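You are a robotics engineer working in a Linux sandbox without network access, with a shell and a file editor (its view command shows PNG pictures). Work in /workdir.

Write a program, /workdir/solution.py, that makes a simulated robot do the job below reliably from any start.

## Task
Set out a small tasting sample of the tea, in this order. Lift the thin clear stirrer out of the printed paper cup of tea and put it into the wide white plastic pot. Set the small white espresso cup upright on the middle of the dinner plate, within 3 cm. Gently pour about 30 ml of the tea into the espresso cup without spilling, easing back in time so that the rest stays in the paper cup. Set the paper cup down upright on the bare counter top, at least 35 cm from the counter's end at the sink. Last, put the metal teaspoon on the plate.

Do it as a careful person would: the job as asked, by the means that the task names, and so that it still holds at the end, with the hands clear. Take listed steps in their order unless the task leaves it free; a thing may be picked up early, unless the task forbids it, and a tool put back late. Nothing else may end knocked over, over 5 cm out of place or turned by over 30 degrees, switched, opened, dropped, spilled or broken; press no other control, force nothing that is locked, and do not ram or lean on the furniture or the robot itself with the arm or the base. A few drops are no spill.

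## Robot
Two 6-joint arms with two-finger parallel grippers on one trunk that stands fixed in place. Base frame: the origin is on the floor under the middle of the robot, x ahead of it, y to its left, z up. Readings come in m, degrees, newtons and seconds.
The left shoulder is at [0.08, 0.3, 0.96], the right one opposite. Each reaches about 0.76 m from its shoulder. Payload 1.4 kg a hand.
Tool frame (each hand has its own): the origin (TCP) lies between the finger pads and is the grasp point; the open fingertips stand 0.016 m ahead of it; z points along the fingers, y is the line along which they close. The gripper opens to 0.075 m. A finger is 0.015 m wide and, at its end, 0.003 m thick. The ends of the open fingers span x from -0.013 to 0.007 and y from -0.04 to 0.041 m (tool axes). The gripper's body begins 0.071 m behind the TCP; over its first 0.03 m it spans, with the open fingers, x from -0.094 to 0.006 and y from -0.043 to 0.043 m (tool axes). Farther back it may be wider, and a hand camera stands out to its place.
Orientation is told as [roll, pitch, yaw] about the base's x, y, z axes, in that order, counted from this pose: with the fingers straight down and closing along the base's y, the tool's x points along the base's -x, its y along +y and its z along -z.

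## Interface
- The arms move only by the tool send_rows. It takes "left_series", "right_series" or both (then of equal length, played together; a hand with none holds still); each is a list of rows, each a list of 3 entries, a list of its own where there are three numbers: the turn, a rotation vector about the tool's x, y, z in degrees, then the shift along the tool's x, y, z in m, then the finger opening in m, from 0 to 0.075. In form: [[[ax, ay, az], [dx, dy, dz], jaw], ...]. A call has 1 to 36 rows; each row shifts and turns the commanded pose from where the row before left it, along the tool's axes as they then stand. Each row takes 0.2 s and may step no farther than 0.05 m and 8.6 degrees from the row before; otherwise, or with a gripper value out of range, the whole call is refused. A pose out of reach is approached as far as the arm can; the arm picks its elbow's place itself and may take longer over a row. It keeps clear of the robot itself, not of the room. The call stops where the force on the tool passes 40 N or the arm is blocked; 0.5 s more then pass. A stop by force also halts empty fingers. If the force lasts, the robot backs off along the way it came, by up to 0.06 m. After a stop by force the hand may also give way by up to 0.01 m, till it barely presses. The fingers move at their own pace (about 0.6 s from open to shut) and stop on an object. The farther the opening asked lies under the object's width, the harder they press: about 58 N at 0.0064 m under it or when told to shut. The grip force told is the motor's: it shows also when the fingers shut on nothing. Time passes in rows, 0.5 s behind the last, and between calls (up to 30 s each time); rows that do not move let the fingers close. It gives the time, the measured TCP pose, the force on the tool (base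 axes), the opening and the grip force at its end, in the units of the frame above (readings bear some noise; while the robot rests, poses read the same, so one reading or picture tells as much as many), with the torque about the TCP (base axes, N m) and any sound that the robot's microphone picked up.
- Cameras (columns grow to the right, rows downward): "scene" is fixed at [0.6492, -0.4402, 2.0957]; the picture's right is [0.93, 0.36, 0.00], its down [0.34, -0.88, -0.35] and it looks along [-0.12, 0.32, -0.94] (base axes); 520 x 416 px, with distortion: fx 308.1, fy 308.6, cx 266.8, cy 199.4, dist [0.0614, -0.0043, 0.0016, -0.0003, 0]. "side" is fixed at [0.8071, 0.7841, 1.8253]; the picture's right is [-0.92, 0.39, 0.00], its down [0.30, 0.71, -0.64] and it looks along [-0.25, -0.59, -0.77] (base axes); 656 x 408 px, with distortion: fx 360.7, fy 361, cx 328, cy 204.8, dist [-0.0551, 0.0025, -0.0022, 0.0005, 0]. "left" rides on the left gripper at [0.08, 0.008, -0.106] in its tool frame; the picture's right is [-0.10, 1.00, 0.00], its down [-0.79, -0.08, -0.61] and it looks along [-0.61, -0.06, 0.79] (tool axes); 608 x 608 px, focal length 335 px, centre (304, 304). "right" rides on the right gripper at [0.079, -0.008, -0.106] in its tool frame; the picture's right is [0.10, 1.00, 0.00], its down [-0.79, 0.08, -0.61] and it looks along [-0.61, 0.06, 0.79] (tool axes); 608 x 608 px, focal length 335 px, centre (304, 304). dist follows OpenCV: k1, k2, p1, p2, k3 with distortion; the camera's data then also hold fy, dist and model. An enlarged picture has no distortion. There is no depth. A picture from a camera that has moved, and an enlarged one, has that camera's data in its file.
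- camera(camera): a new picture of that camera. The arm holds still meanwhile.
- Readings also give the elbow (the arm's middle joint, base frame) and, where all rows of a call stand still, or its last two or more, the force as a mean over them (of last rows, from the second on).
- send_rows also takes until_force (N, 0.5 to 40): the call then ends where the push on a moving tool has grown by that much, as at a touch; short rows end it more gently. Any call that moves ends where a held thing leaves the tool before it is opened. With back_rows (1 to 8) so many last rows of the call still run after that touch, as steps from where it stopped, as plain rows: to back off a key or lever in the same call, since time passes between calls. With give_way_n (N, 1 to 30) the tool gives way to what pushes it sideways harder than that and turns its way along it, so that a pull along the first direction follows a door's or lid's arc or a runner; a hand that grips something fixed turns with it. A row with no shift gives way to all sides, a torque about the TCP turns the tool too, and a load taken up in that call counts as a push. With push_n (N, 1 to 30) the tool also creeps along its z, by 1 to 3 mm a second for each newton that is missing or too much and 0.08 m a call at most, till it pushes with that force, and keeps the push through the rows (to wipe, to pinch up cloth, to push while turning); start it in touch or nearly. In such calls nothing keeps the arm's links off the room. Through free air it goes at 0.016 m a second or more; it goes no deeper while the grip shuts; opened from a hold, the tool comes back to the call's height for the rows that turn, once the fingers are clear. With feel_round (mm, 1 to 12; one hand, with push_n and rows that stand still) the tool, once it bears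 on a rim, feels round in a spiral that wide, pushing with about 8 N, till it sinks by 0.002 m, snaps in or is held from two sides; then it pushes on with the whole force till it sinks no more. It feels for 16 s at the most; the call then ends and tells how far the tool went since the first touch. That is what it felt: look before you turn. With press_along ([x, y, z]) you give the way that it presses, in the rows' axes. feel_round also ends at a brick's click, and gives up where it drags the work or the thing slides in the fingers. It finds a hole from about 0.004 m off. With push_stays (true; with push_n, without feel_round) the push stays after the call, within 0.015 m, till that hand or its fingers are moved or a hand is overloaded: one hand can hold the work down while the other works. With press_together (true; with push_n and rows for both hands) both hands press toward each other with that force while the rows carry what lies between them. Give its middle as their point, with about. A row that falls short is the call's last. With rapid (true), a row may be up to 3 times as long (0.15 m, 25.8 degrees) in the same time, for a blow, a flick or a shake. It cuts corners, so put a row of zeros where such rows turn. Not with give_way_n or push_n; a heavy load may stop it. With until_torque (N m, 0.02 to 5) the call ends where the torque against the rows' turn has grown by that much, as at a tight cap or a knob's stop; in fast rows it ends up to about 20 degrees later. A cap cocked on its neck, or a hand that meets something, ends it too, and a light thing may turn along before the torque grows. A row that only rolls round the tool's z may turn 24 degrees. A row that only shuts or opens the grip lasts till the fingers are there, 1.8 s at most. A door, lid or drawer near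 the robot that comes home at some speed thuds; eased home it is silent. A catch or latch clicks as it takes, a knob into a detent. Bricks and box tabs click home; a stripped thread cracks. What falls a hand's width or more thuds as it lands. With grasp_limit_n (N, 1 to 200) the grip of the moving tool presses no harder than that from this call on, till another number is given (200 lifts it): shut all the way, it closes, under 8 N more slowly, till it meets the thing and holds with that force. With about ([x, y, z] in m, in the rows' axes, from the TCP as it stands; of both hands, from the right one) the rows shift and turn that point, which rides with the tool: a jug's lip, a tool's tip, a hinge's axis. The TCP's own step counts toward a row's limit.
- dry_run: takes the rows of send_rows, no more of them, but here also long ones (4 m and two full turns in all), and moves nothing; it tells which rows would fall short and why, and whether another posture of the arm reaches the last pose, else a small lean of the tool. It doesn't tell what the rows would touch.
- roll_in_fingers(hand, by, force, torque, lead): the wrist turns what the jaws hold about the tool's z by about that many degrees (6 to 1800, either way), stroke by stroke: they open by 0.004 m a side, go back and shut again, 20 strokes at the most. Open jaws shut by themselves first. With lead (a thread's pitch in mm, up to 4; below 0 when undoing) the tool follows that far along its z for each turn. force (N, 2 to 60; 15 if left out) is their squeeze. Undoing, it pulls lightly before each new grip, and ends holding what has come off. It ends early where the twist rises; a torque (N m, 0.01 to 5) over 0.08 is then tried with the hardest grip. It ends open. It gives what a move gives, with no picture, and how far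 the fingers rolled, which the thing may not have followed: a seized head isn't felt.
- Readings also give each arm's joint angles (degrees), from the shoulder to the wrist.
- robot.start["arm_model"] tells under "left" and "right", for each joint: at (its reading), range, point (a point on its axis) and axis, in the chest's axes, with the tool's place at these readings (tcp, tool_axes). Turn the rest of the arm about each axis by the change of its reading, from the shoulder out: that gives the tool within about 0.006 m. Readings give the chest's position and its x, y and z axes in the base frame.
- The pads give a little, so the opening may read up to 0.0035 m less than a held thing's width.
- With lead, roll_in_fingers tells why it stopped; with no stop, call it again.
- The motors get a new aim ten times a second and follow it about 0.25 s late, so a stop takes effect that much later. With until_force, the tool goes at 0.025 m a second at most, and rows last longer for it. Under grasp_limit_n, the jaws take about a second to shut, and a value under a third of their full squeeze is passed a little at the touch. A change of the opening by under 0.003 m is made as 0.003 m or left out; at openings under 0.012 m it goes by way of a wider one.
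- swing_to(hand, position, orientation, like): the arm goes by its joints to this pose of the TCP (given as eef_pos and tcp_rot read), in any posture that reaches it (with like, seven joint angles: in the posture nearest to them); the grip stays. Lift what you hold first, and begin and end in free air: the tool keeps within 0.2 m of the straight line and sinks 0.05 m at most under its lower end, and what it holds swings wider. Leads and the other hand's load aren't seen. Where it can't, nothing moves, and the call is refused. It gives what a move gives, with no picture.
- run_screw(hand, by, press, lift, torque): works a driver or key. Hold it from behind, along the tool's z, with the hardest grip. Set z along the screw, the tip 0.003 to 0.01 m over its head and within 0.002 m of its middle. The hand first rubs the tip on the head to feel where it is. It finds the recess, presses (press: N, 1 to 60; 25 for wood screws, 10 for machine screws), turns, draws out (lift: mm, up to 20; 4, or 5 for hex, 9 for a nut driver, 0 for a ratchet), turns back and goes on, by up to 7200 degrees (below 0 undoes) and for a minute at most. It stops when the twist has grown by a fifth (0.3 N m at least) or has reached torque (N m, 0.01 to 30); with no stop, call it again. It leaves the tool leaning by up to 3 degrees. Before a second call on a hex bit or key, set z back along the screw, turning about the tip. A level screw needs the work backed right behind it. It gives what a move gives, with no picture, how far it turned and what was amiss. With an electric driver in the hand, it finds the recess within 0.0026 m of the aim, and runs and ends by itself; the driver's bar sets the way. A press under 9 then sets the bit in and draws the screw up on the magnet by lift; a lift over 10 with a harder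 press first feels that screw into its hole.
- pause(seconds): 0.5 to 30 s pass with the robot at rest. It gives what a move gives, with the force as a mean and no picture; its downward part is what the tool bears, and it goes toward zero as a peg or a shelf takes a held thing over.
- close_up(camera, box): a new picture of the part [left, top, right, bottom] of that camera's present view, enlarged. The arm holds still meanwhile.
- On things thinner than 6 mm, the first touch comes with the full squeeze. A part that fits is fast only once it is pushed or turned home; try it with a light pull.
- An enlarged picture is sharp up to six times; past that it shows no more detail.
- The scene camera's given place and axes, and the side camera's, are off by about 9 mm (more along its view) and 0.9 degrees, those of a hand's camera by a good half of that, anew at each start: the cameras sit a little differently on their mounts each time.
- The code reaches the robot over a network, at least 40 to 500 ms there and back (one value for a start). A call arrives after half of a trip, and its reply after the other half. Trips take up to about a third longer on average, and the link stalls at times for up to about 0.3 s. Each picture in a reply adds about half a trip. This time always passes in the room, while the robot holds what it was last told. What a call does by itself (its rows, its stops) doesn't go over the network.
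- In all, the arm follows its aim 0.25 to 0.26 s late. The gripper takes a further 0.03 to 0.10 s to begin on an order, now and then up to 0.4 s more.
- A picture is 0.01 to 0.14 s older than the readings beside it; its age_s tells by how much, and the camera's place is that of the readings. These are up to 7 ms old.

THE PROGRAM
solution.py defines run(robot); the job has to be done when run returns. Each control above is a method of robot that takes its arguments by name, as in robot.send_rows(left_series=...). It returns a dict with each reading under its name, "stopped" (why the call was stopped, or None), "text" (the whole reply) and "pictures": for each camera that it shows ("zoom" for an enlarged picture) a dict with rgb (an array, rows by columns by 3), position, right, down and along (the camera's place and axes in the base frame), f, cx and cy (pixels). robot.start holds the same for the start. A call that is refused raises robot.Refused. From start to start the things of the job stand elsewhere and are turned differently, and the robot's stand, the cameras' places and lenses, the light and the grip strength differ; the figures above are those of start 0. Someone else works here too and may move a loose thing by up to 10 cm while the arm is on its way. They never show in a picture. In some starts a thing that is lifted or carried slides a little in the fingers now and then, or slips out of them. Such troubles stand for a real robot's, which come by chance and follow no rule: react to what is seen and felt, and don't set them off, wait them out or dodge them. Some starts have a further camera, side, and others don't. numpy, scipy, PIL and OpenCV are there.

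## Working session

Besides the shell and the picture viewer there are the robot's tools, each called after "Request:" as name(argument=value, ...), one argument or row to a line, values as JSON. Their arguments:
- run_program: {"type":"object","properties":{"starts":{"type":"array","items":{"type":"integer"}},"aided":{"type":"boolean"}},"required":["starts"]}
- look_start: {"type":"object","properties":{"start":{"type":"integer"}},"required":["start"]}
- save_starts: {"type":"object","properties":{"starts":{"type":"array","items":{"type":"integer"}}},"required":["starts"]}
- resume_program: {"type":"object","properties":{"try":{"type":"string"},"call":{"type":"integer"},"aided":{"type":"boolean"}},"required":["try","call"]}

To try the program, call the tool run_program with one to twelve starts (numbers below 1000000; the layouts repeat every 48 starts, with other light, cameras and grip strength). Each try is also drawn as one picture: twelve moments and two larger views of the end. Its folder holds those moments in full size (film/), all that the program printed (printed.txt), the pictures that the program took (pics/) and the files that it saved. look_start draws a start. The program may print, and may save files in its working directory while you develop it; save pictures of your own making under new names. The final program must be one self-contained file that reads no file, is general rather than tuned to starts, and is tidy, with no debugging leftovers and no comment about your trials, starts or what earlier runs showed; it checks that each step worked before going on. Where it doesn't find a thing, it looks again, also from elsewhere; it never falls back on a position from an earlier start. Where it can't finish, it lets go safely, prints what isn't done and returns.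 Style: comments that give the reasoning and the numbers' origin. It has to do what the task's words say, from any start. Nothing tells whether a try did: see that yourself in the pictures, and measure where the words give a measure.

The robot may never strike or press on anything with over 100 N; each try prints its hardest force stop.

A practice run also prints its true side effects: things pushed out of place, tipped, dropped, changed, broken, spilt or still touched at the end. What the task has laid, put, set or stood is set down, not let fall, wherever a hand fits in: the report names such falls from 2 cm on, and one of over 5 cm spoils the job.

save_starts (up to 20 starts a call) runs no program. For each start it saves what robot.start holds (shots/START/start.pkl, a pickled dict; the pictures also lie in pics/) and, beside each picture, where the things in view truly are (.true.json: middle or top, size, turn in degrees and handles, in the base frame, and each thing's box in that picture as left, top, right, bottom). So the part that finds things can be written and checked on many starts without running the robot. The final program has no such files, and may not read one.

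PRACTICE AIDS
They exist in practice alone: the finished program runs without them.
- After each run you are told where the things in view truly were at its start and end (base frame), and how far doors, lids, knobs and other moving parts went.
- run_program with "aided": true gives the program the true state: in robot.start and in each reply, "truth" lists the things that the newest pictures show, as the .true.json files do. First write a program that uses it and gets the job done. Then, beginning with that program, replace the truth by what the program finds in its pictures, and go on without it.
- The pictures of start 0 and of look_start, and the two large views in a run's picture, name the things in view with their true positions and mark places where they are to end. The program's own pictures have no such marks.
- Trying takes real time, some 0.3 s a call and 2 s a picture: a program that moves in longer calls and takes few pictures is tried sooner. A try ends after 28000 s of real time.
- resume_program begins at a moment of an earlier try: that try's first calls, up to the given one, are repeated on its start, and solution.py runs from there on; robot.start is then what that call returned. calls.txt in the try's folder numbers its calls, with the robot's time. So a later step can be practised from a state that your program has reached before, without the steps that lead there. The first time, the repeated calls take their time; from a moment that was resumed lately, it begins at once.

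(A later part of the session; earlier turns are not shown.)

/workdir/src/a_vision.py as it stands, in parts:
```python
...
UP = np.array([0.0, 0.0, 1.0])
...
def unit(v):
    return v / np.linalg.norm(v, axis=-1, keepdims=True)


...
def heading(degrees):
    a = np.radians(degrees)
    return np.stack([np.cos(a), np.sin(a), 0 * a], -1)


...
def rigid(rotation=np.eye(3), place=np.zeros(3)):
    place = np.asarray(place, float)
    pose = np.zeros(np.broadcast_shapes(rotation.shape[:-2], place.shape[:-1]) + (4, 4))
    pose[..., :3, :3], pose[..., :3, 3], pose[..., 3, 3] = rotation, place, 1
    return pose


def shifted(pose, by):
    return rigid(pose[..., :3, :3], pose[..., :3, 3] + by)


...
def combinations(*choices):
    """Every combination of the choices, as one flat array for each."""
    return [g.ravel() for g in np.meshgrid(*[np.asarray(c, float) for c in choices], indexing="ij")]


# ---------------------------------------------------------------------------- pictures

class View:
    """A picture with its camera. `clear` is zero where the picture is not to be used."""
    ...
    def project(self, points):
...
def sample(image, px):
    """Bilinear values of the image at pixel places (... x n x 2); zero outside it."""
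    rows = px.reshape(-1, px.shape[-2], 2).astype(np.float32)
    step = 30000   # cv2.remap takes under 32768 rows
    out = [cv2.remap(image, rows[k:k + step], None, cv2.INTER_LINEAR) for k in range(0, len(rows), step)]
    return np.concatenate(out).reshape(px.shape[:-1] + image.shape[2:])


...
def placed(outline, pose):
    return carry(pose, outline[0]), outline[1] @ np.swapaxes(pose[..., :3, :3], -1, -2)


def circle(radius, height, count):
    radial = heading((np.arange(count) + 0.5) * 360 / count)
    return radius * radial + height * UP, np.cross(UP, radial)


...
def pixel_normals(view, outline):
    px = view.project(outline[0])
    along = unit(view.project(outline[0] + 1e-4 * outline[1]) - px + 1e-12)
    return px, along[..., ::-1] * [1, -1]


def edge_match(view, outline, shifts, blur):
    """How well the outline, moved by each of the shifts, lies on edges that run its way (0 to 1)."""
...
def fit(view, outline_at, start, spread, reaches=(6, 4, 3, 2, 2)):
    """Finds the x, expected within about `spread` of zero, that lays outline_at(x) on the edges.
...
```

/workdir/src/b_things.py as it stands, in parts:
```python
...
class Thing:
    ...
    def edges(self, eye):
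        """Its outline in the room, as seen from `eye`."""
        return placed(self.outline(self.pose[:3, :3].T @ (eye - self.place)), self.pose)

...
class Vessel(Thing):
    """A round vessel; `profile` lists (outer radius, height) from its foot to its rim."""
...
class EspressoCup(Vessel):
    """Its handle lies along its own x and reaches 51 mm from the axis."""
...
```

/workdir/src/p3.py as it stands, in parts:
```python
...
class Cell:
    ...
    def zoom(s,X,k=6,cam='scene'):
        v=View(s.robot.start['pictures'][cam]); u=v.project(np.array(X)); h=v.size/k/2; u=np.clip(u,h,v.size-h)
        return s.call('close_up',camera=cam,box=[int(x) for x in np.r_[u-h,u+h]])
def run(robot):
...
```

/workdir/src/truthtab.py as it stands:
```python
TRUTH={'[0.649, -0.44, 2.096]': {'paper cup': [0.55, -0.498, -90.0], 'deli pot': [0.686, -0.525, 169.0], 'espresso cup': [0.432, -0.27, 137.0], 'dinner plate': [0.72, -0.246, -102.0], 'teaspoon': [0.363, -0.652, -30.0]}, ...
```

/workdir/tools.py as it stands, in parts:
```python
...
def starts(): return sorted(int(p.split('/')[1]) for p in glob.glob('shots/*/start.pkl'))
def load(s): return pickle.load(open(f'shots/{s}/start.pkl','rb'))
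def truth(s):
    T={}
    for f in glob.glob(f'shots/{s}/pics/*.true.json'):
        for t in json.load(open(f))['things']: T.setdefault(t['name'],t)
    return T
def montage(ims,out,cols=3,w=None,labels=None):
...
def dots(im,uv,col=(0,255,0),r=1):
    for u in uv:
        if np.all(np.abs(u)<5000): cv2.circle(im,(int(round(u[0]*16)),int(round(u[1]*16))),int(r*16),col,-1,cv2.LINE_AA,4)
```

View /workdir/pics/m.jpg

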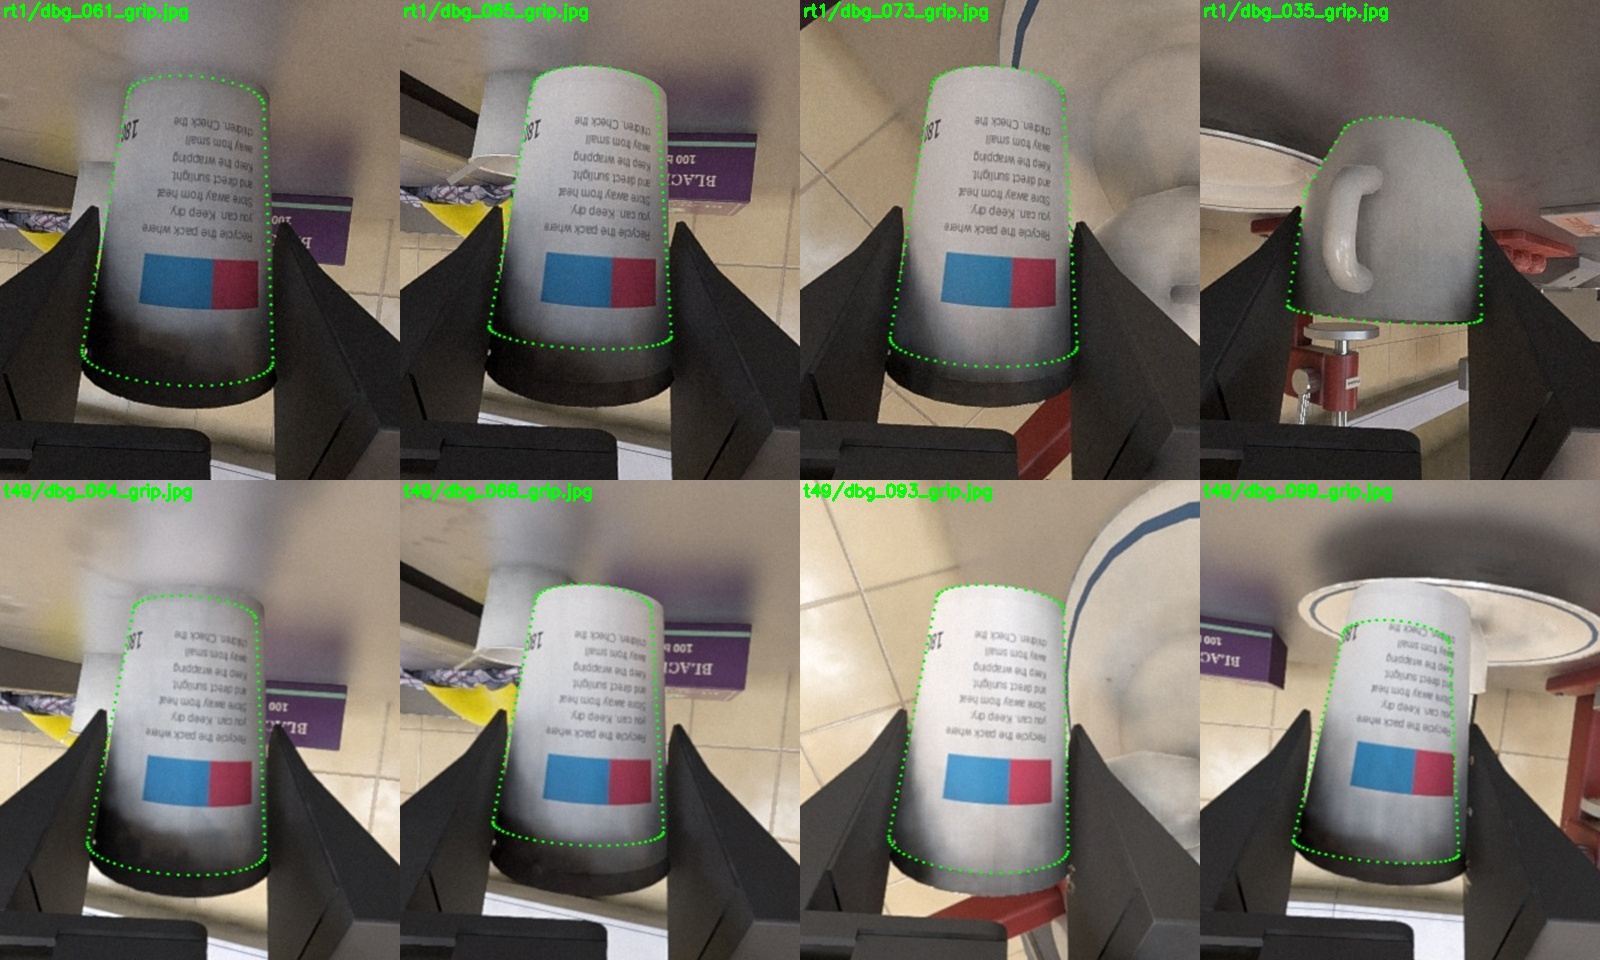

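```bash
cd /workdir
cat > t.py <<'E'
import pickle,sys,numpy as np,cv2
from tools import *
exec(open('src/a_vision.py').read()+open('src/b_things.py').read())
cup=Vessel('paper cup',[(.0234,0),(.0348,.0884)],.0008)
esp=EspressoCup('espresso cup',[(.0176,0),(.0278,.0204),(.0308,.0556)],.0034)
ims=[]
for r,ends in (('007_start1',([.466,-.298],[.675+.01,-.253+.002])),('007_start49',([.487,-.293],[.686,-.245]))):
    L=pickle.load(open(f'runs/{r}/log.pkl','rb'))
    Z=[e[2]['pictures']['zoom'] for e in L if e[0]=='close_up']
    for z,t,xy,z0 in ((Z[0],cup,[.55,-.498],.85),(Z[-2],cup,ends[0],.85),(Z[-1],esp,ends[1],.855)):
        v=View(z); t.pose=rigid(place=[*xy,z0])
        sh=np.stack(combinations(np.arange(-40,41)*.001,np.arange(-40,41)*.001,[0]),1)
        o=t.edges(v.eye); b=sh[edge_match(v,o,sh,1.5).argmax()]
        x,f,s=fit(v,lambda x:placed(o,rigid(place=[*x,0])),b[:2],[.1,.1])
        t.pose=shifted(t.pose,[*x,0]); print(r,t.name,x.round(4),f.mean().round(2),'off vertical',np.degrees(np.arccos(unit(v.eye-t.place)[2])).round(1),'mm/px',np.linalg.norm(v.eye-t.place)/v.focal[0]*1000)
        u=v.project(t.place+t.height*.7*UP); K=4; H=80
        M=np.array([[K,0,K*(H-u[0])],[0,K,K*(H-u[1])]]); im=cv2.warpAffine(v.rgb[:,:,::-1],M,(2*H*K,2*H*K),flags=cv2.INTER_CUBIC)
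        im=(255*(im/255)**.7).astype(np.uint8)
        dots(im,v.project(t.edges(v.eye)[0])@M[:,:2].T+M[:,2],(0,255,0),1)
        hs=np.arange(.008,t.height,.0005); sc=[]
        for h in hs:
            ri=np.interp(h,t.profile[:,1],t.profile[:,0])-t.wall
            p,al=circle(ri,h,90); p=p+t.place
            top=p+(v.eye-p)*((t.height-h)/(v.eye[2]-p[:,2]))[:,None]
            vis=np.linalg.norm((top-t.place)[:,:2],axis=1)<t.radius-t.wall-.0015
            px,n=pixel_normals(v,(p,al)); n=n*np.sign((n*(px-px.mean(0))).sum(1))[:,None]
            sc.append(((sample(v.lab,px+n)-sample(v.lab,px-n))[:,0]*vis).sum()/90)
        h=hs[np.argmax(sc)]; zz=np.linspace(.004 if t is esp else .001,h,200); V=np.trapezoid(np.pi*(np.interp(zz,t.profile[:,1],t.profile[:,0])-t.wall)**2,zz)*1e6
        print('   level',h,max(sc),'ml',V)
        dots(im,v.project(circle(np.interp(h,t.profile[:,1],t.profile[:,0])-t.wall,h,40)[0]+t.place)@M[:,:2].T+M[:,2],(0,0,255),1.2)
        ims.append(im)
montage(ims,'pics/m.jpg',3,520)
def held(tilt):
    z=np.linspace(.001,.0884,300); r=np.interp(z,[0,.0884],[.0226,.034]); x0=.034-(.0884-z)/np.tan(np.radians(tilt)); c=np.clip(x0/r,-1,1)
    return np.trapezoid(r*r*(np.arccos(c)-c*np.sqrt(1-c*c)),z)*1e6
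for t in range(30,80,2): print(t,held(t).round(1),end=' | ')
E
python t.py
```

```text
007_start1 paper cup [-0.021   0.0006] 0.82 off vertical 27.2 mm/px 0.6345616710526054
   level 0.03950000000000003 5.1461387 ml 77.12706076239101
007_start1 paper cup [-0.0192  0.0007] 0.75 off vertical 19.4 mm/px 0.5990999746957778
   level 0.024500000000000015 6.559495 ml 43.45099309524536
007_start1 espresso cup [-0.0203  0.0006] 0.75 off vertical 21.8 mm/px 0.6148978123609133
   level 0.024500000000000015 6.77638 ml 29.299312463263234
007_start49 paper cup [0.005  0.0001] 0.93 off vertical 16.6 mm/px 0.8710113272595335
   level 0.03800000000000003 8.39179 ml 73.5380708349159
007_start49 paper cup [ 0.0047 -0.0003] 0.94 off vertical 8.4 mm/px 0.8573944698129873
   level 0.01850000000000001 12.38429 ml 31.3152710396574
007_start49 espresso cup [0.0045 0.0005] 0.81 off vertical 9.2 mm/px 0.8545792139634083
   level 0.028000000000000018 12.749243 ml 36.11603734058584
30 159.8 | 32 155.1 | 34 150.3 | 36 145.4 | 38 140.3 | 40 135.0 | 42 129.6 | 44 123.9 | 46 117.9 | 48 111.7 | 50 105.2 | 52 98.3 | 54 91.0 | 56 83.2 | 58 75.0 | 60 66.6 | 62 58.3 | 64 50.2 | 66 42.5 | 68 35.2 | 70 28.3 | 72 22.0 | 74 16.1 | 76 10.9 | 78 6.4 | 
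```

View /workdir/pics/m.jpg

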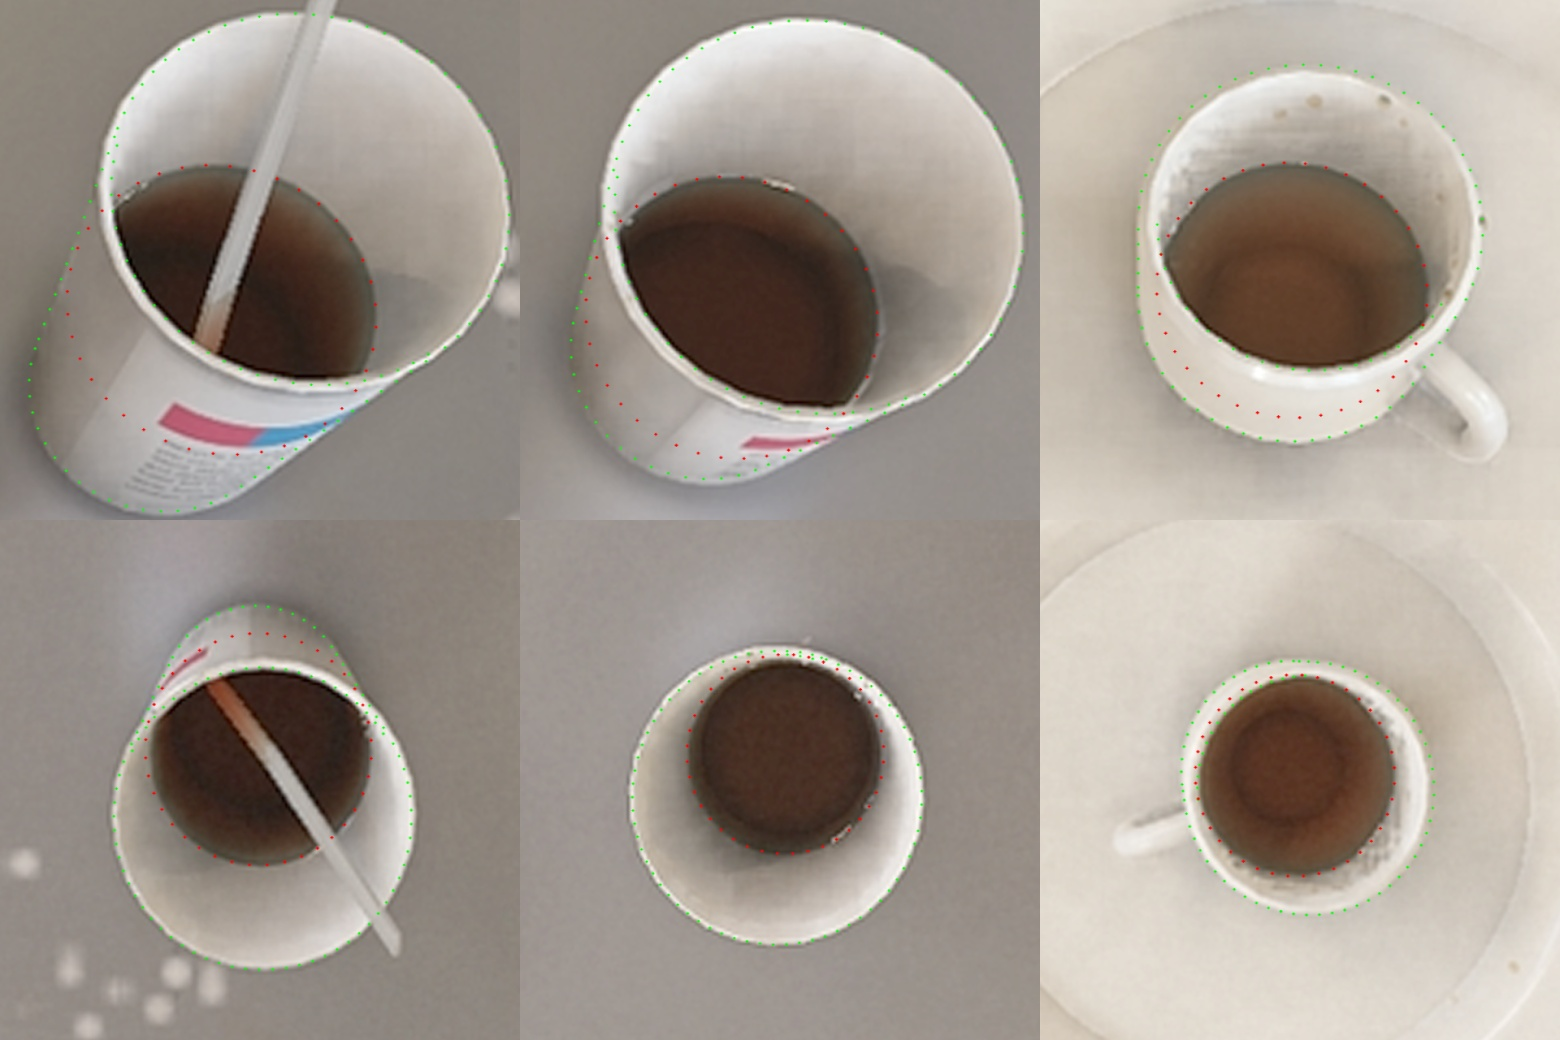

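```bash
cd /workdir
cat > t.py <<'E'
import pickle,sys,numpy as np,cv2
from tools import *
R=[]
for s in starts():
    T=truth(s); st=load(s); p=st['pictures']['scene']
    g=lambda n:(np.array(T[n].get('middle',T[n].get('top'))) if n in T else np.full(3,np.nan))
    c=g('cooled counter top')
    R.append(np.r_[s,p['position'],c[:2],T.get('cooled counter top',{}).get('turn',np.nan) if 0 else 0,(g('dinner plate')-c)[:2],(g('deli pot')-c)[:2],(g('espresso cup')-c)[:2],(g('teaspoon')-c)[:2],st['left_eef_pos'],st['right_eef_pos']])
R=np.array(R); np.set_printoptions(precision=3,suppress=True,linewidth=200)
print('min',np.nanmin(R,0));print('max',np.nanmax(R,0))
print(T['cooled counter top'],T['teaspoon'])
print({str(truth(s)['cooled counter top']).split('turn')[1][:22] for s in starts() if 'cooled counter top' in truth(s)})
print(np.array(st['arm_model']['right']['range']),np.array(st['arm_model']['left']['range']))
ims=[]
for r in ('007_start1','007_start49'):
    L=pickle.load(open(f'runs/{r}/log.pkl','rb'))
    P=[e[2]['pictures']['right']['rgb'][40:420,130:510,::-1] for e in L if e[0]=='camera' and e[4]=='stirrer']
    ims+=P[1:]
montage(ims,'pics/m.jpg',5,320)
E
python t.py; ls runs/006_start1/pics runs/005_start1/pics | grep png | tr '\n' ' '
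```

```text
000_left.png 000_right.png 000_scene.png 000_side.png 001_zoom.png 002_zoom.png 003_zoom.png 004_zoom.png 005_zoom.png 006_zoom.png 007_zoom.png 008_zoom.png 017_right.png 019_right.png 021_right.png 024_right.png 025_zoom.png 027_right.png 028_zoom.png 032_right.png 000_left.png 000_right.png 000_scene.png 000_side.png 001_zoom.png 002_zoom.png 003_zoom.png 004_zoom.png 005_zoom.png 009_zoom.png 012_zoom.png 013_zoom.png 015_zoom.png 016_left.png 018_left.png 021_left.png 024_zoom.png 030_right.png 032_right.png 034_right.png 037_right.png 039_right.png 042_right.png 045_right.png 049_right.png 050_zoom.png 052_right.png 053_zoom.png 055_right.png 056_zoom.png 062_right.png 063_zoom.png 065_right.png 066_zoom.png 073_right.png Traceback (most recent call last):
  File "/workdir/t.py", line 8, in <module>
    R.append(np.r_[s,p['position'],c[:2],T.get('cooled counter top',{}).get('turn',np.nan) if 0 else 0,(g('dinner plate')-c)[:2],(g('deli pot')-c)[:2],(g('espresso cup')-c)[:2],(g('teaspoon')-c)[:2],st['left_eef_pos'],st['right_eef_pos']])
                                                                                                        ~~~~~~~~~~~~~~~~~^~
TypeError: unsupported operand type(s) for -: 'NoneType' and 'float'
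```

View /workdir/pics/m.jpg

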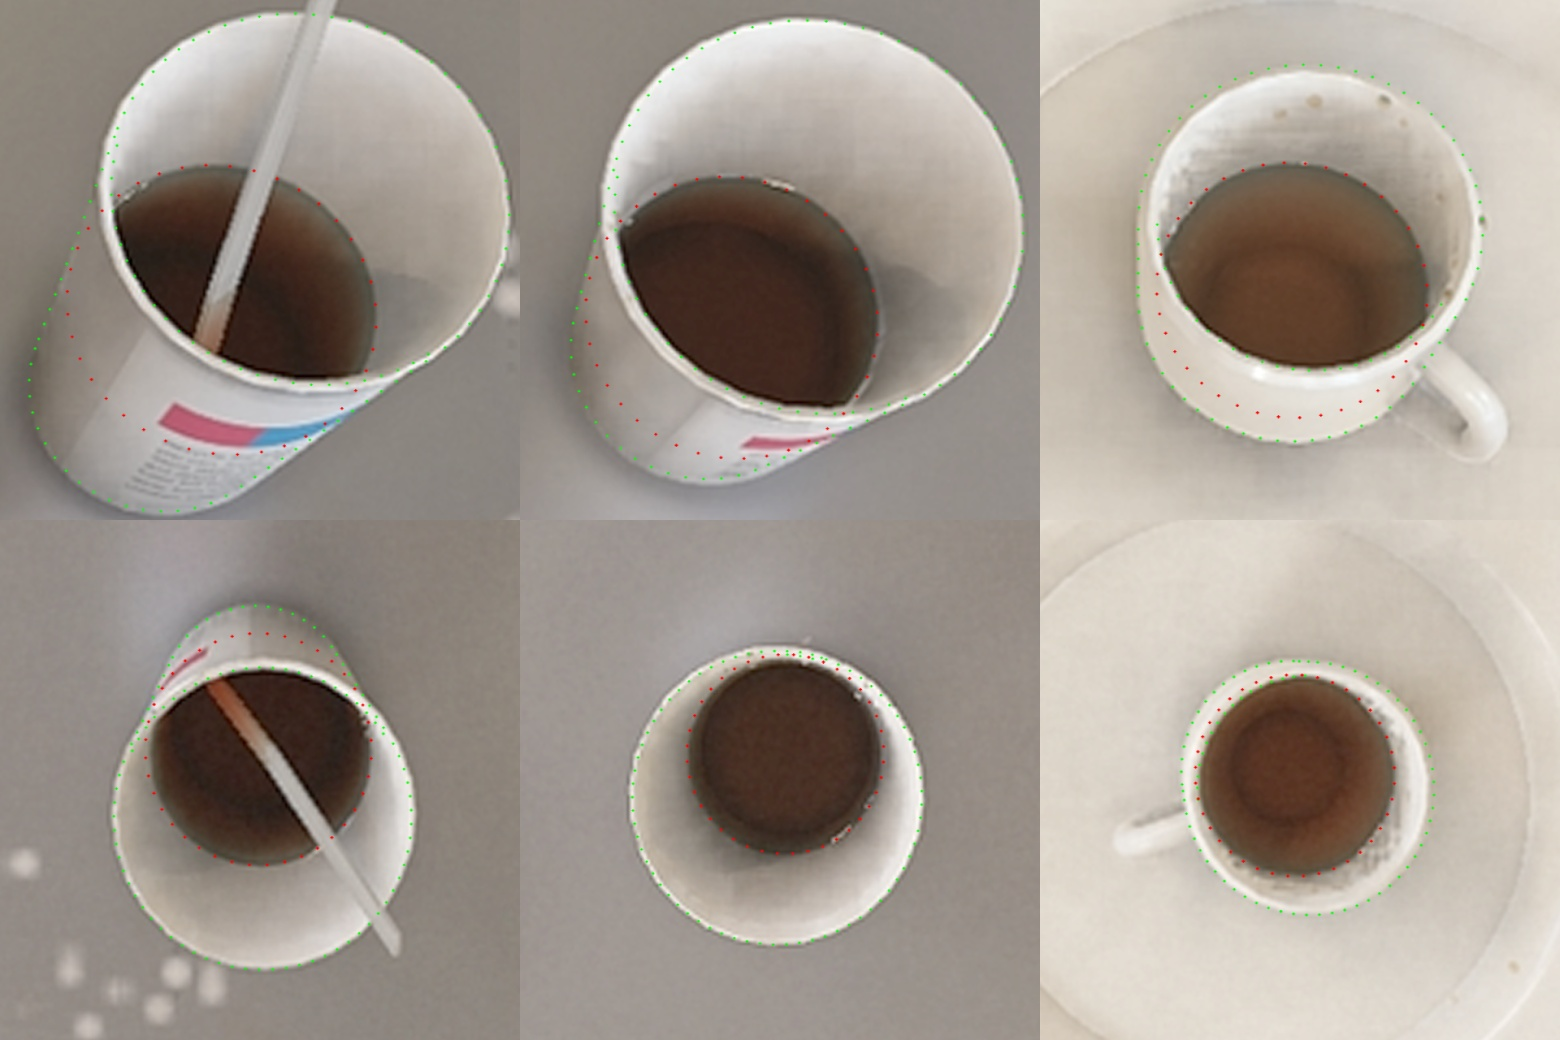

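```bash
cd /workdir && python -c "
from tools import *
T=truth(1)
for n in ('cooled counter top','teaspoon','dinner plate','drink stirrer'): print(T[n])"
```

```text
{'name': 'cooled counter top', 'top': [0.71, 0.55, 0.85], 'size': [1.84, 0.78], 'yaw': -90.0}
{'name': 'teaspoon', 'centre': [0.391, -0.509, 0.857], 'size': [0.14, 0.029, 0.014], 'yaw': 152.0, 'tilt': 0, 'foot_top_z': [0.85, 0.864], 'handles': [[0.408, -0.518, 0.857]], 'box': [368, 112, 395, 123]}
{'name': 'dinner plate', 'centre': [0.678, -0.253, 0.862], 'size': [0.24, 0.24, 0.024], 'yaw': -90.0, 'tilt': 0, 'foot_top_z': [0.85, 0.874], 'box': [282, 126, 339, 163]}
{'name': 'drink stirrer', 'centre': [0.559, -0.505, 0.907], 'size': [0.006, 0.002, 0.115], 'yaw': -92.0, 'tilt': 28, 'foot_top_z': [0.855, 0.959]}
```

```bash
cd /workdir && sed -i "s/T\[n\].get('middle',T\[n\].get('top'))/T[n].get('centre',T[n].get('top'))/; s/T.get('cooled counter top',{}).get('turn',np.nan) if 0 else 0/T.get('cooled counter top',{}).get('yaw',np.nan)/; /split('turn')/d; /^print(T\[/d" t.py && python t.py
```

```text
min [  0.      0.039  -0.44    1.817   0.71    0.45  -90.     -0.123  -0.88   -0.198  -1.208  -0.374  -0.935  -0.369  -1.213   0.393   0.297   0.884   0.187  -0.629   0.872]
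max [ 59.      0.924   0.425   2.227   0.81    1.    -90.      0.061  -0.744   0.032  -1.038  -0.208  -0.746  -0.143  -1.027   0.401   0.303   0.891   0.399  -0.298   0.895]
[[-148.  173.]
 [ -88.  118.]
 [   0.    0.]
 [   2.  175.]
 [ -88.   88.]
 [   2.  178.]
 [-118.  118.]] [[-148.  173.]
 [ -88.  118.]
 [   0.    0.]
 [   2.  175.]
 [ -88.   88.]
 [   2.  178.]
 [-118.  118.]]
```

View /workdir/pics/m.jpg

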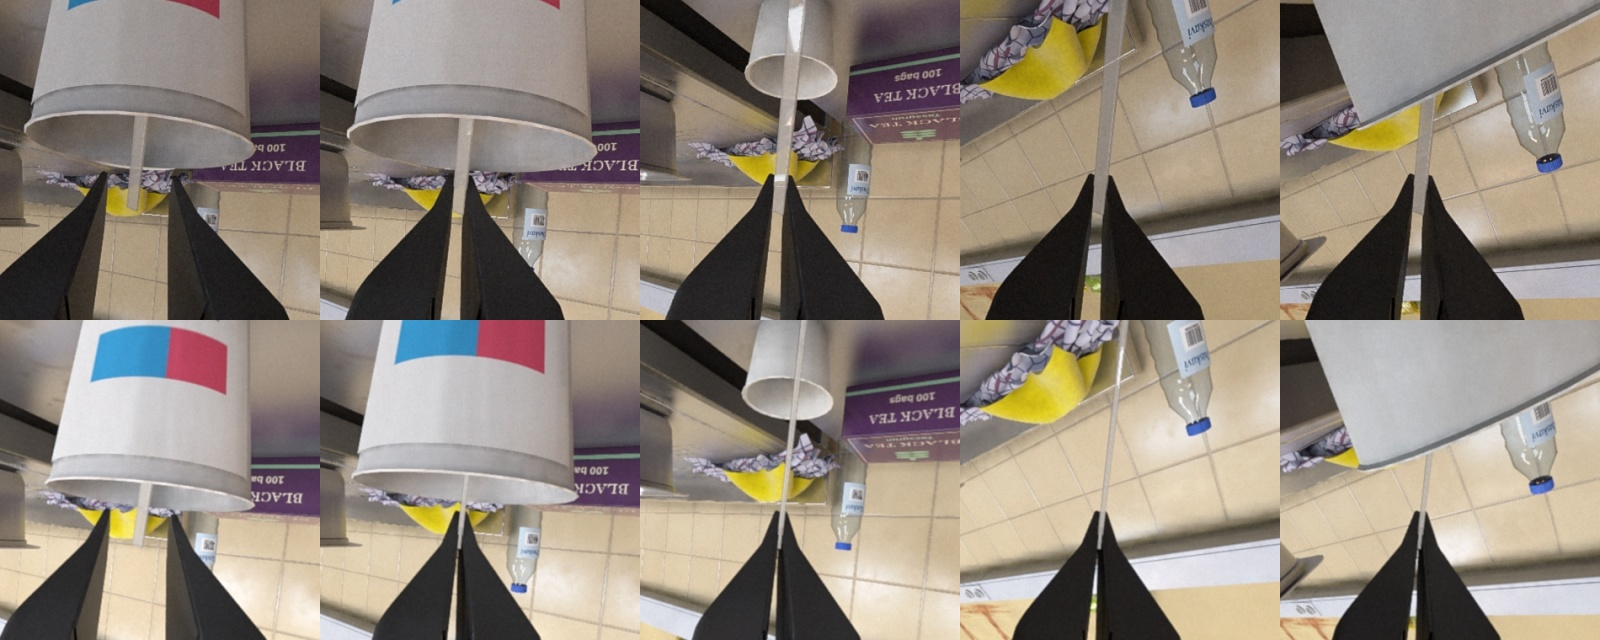

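```bash
cd /workdir && cat > t.py <<'E'
import pickle,sys,json,numpy as np,cv2,glob
from tools import *
exec(open('src/a_vision.py').read()+open('src/b_things.py').read())
ims=[];lab=[]
c=np.array([.391,-.509,.857]); a=heading(np.array(152.)); b=np.cross(UP,a)
for r in ('005_start1','006_start1','006_start49','007_start1'):
    for f in sorted(glob.glob(f'runs/{r}/pics/*.png')):
        p=json.load(open(f[:-3]+'json')); p['rgb']=cv2.imread(f)[:,:,::-1]
        try: v=View(p)
        except Exception as e: print(f,e,p.keys()); continue
        u=v.project(np.array([c-.07*a,c+.07*a]))
        if (u>10).all() and (u<v.size-10).all() and np.linalg.norm(u[0]-u[1])>110 and (c-v.eye)@v.axes[2]>0:
            X,Y=np.meshgrid(np.arange(-.11,.11,.0004),np.arange(.045,-.045,-.0004))
            ims.append(sample(v.rgb[:,:,::-1].copy(),v.project(c+X[...,None]*a+Y[...,None]*b))); lab.append(f[5:].replace('pics/','')+' %d'%np.degrees(np.arccos(unit(v.eye-c)[2])))
print(lab)
montage(ims[:15],'pics/m.jpg',3,None,lab)
E
python t.py
```

```text
['005_start1/000_right.png 66', '005_start1/004_zoom.png 26', '006_start1/000_right.png 66', '006_start1/004_zoom.png 26', '006_start49/000_right.png 66', '006_start49/004_zoom.png 17', '007_start1/000_right.png 66', '007_start1/079_zoom.png 55']
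```

View /workdir/pics/m.jpg

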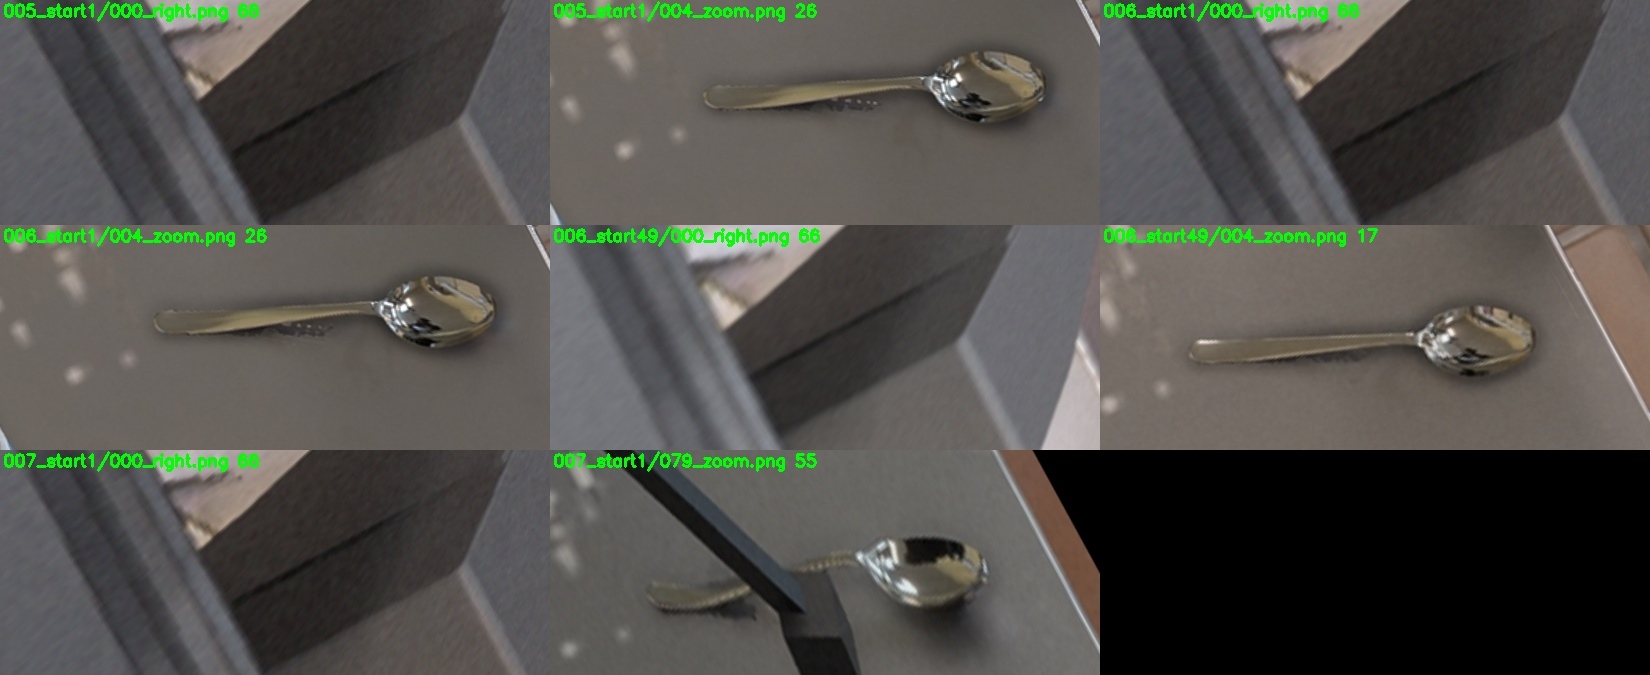

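```bash
cd /workdir && cat > t.py <<'E'
import pickle,sys,json,numpy as np,cv2,glob
from tools import *
exec(open('src/a_vision.py').read()+open('src/b_things.py').read())
ims=[];lab=[]
for s in starts()[::3][:18]:
    v=View(load(s)['pictures']['scene']); T=truth(s); c=T['cooled counter top']['top']
    X,Y=np.meshgrid(np.arange(1.15,.2,-.003),np.arange(c[1]-.35,c[1]-1.5,-.003),indexing='ij')
    im=sample(v.rgb[:,:,::-1].copy(),v.project(np.dstack([X,Y,X*0+.85])))
    ims.append((255*(im/255)**.8).astype(np.uint8)); lab.append(s)
montage(ims,'pics/m.jpg',6,280,lab)
E
python t.py
```

```text
Traceback (most recent call last):
  File "/workdir/t.py", line 6, in <module>
    v=View(load(s)['pictures']['scene']); T=truth(s); c=T['cooled counter top']['top']
                                                        ~^^^^^^^^^^^^^^^^^^^^^^
KeyError: 'cooled counter top'
```

View /workdir/pics/m.jpg

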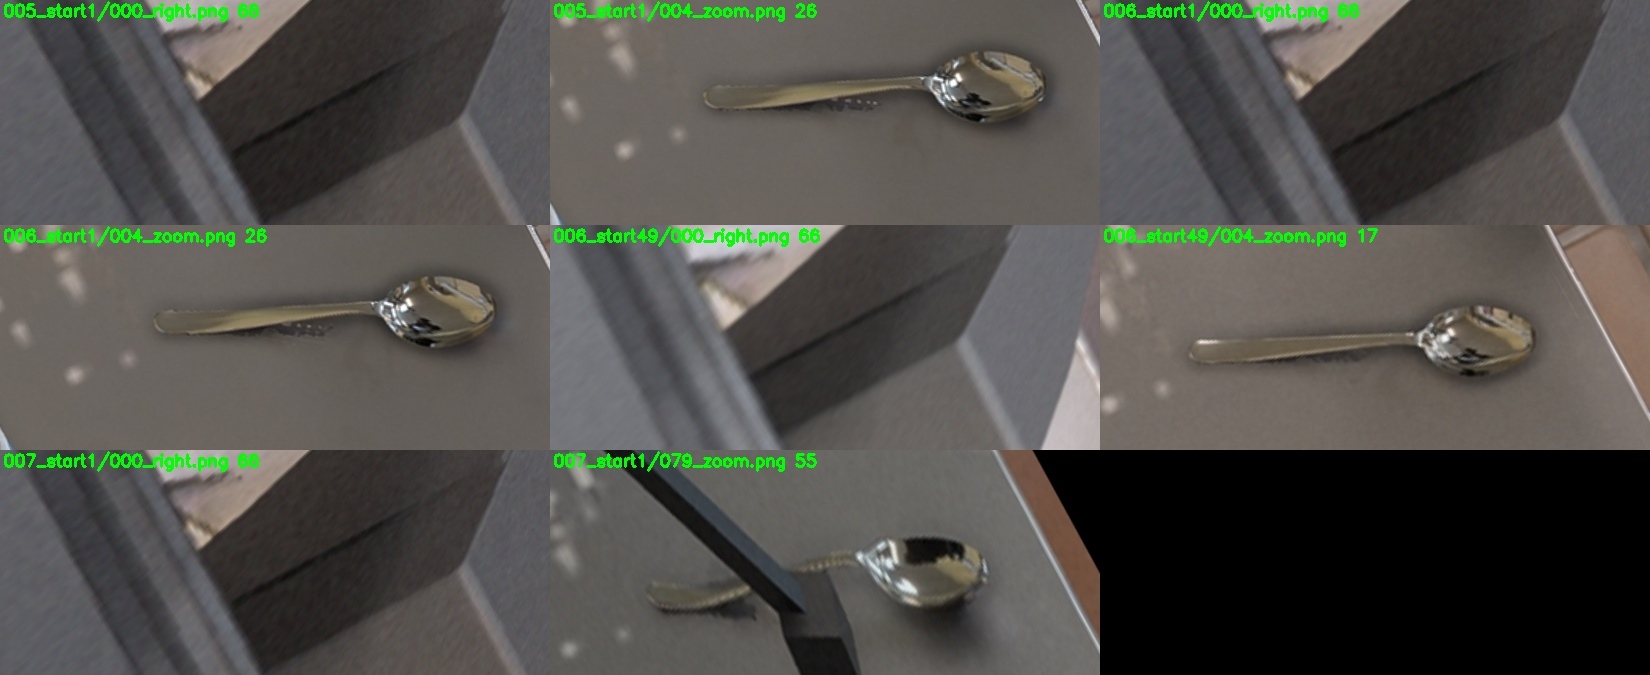

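```bash
cd /workdir && rm -f pics/m.jpg && sed -i "s/c=T\['cooled counter top'\]\['top'\]/c=np.array(T['paper cup']['centre'])+[.16,1.048,0]/" t.py && python t.py
```

```text
(no output)
```

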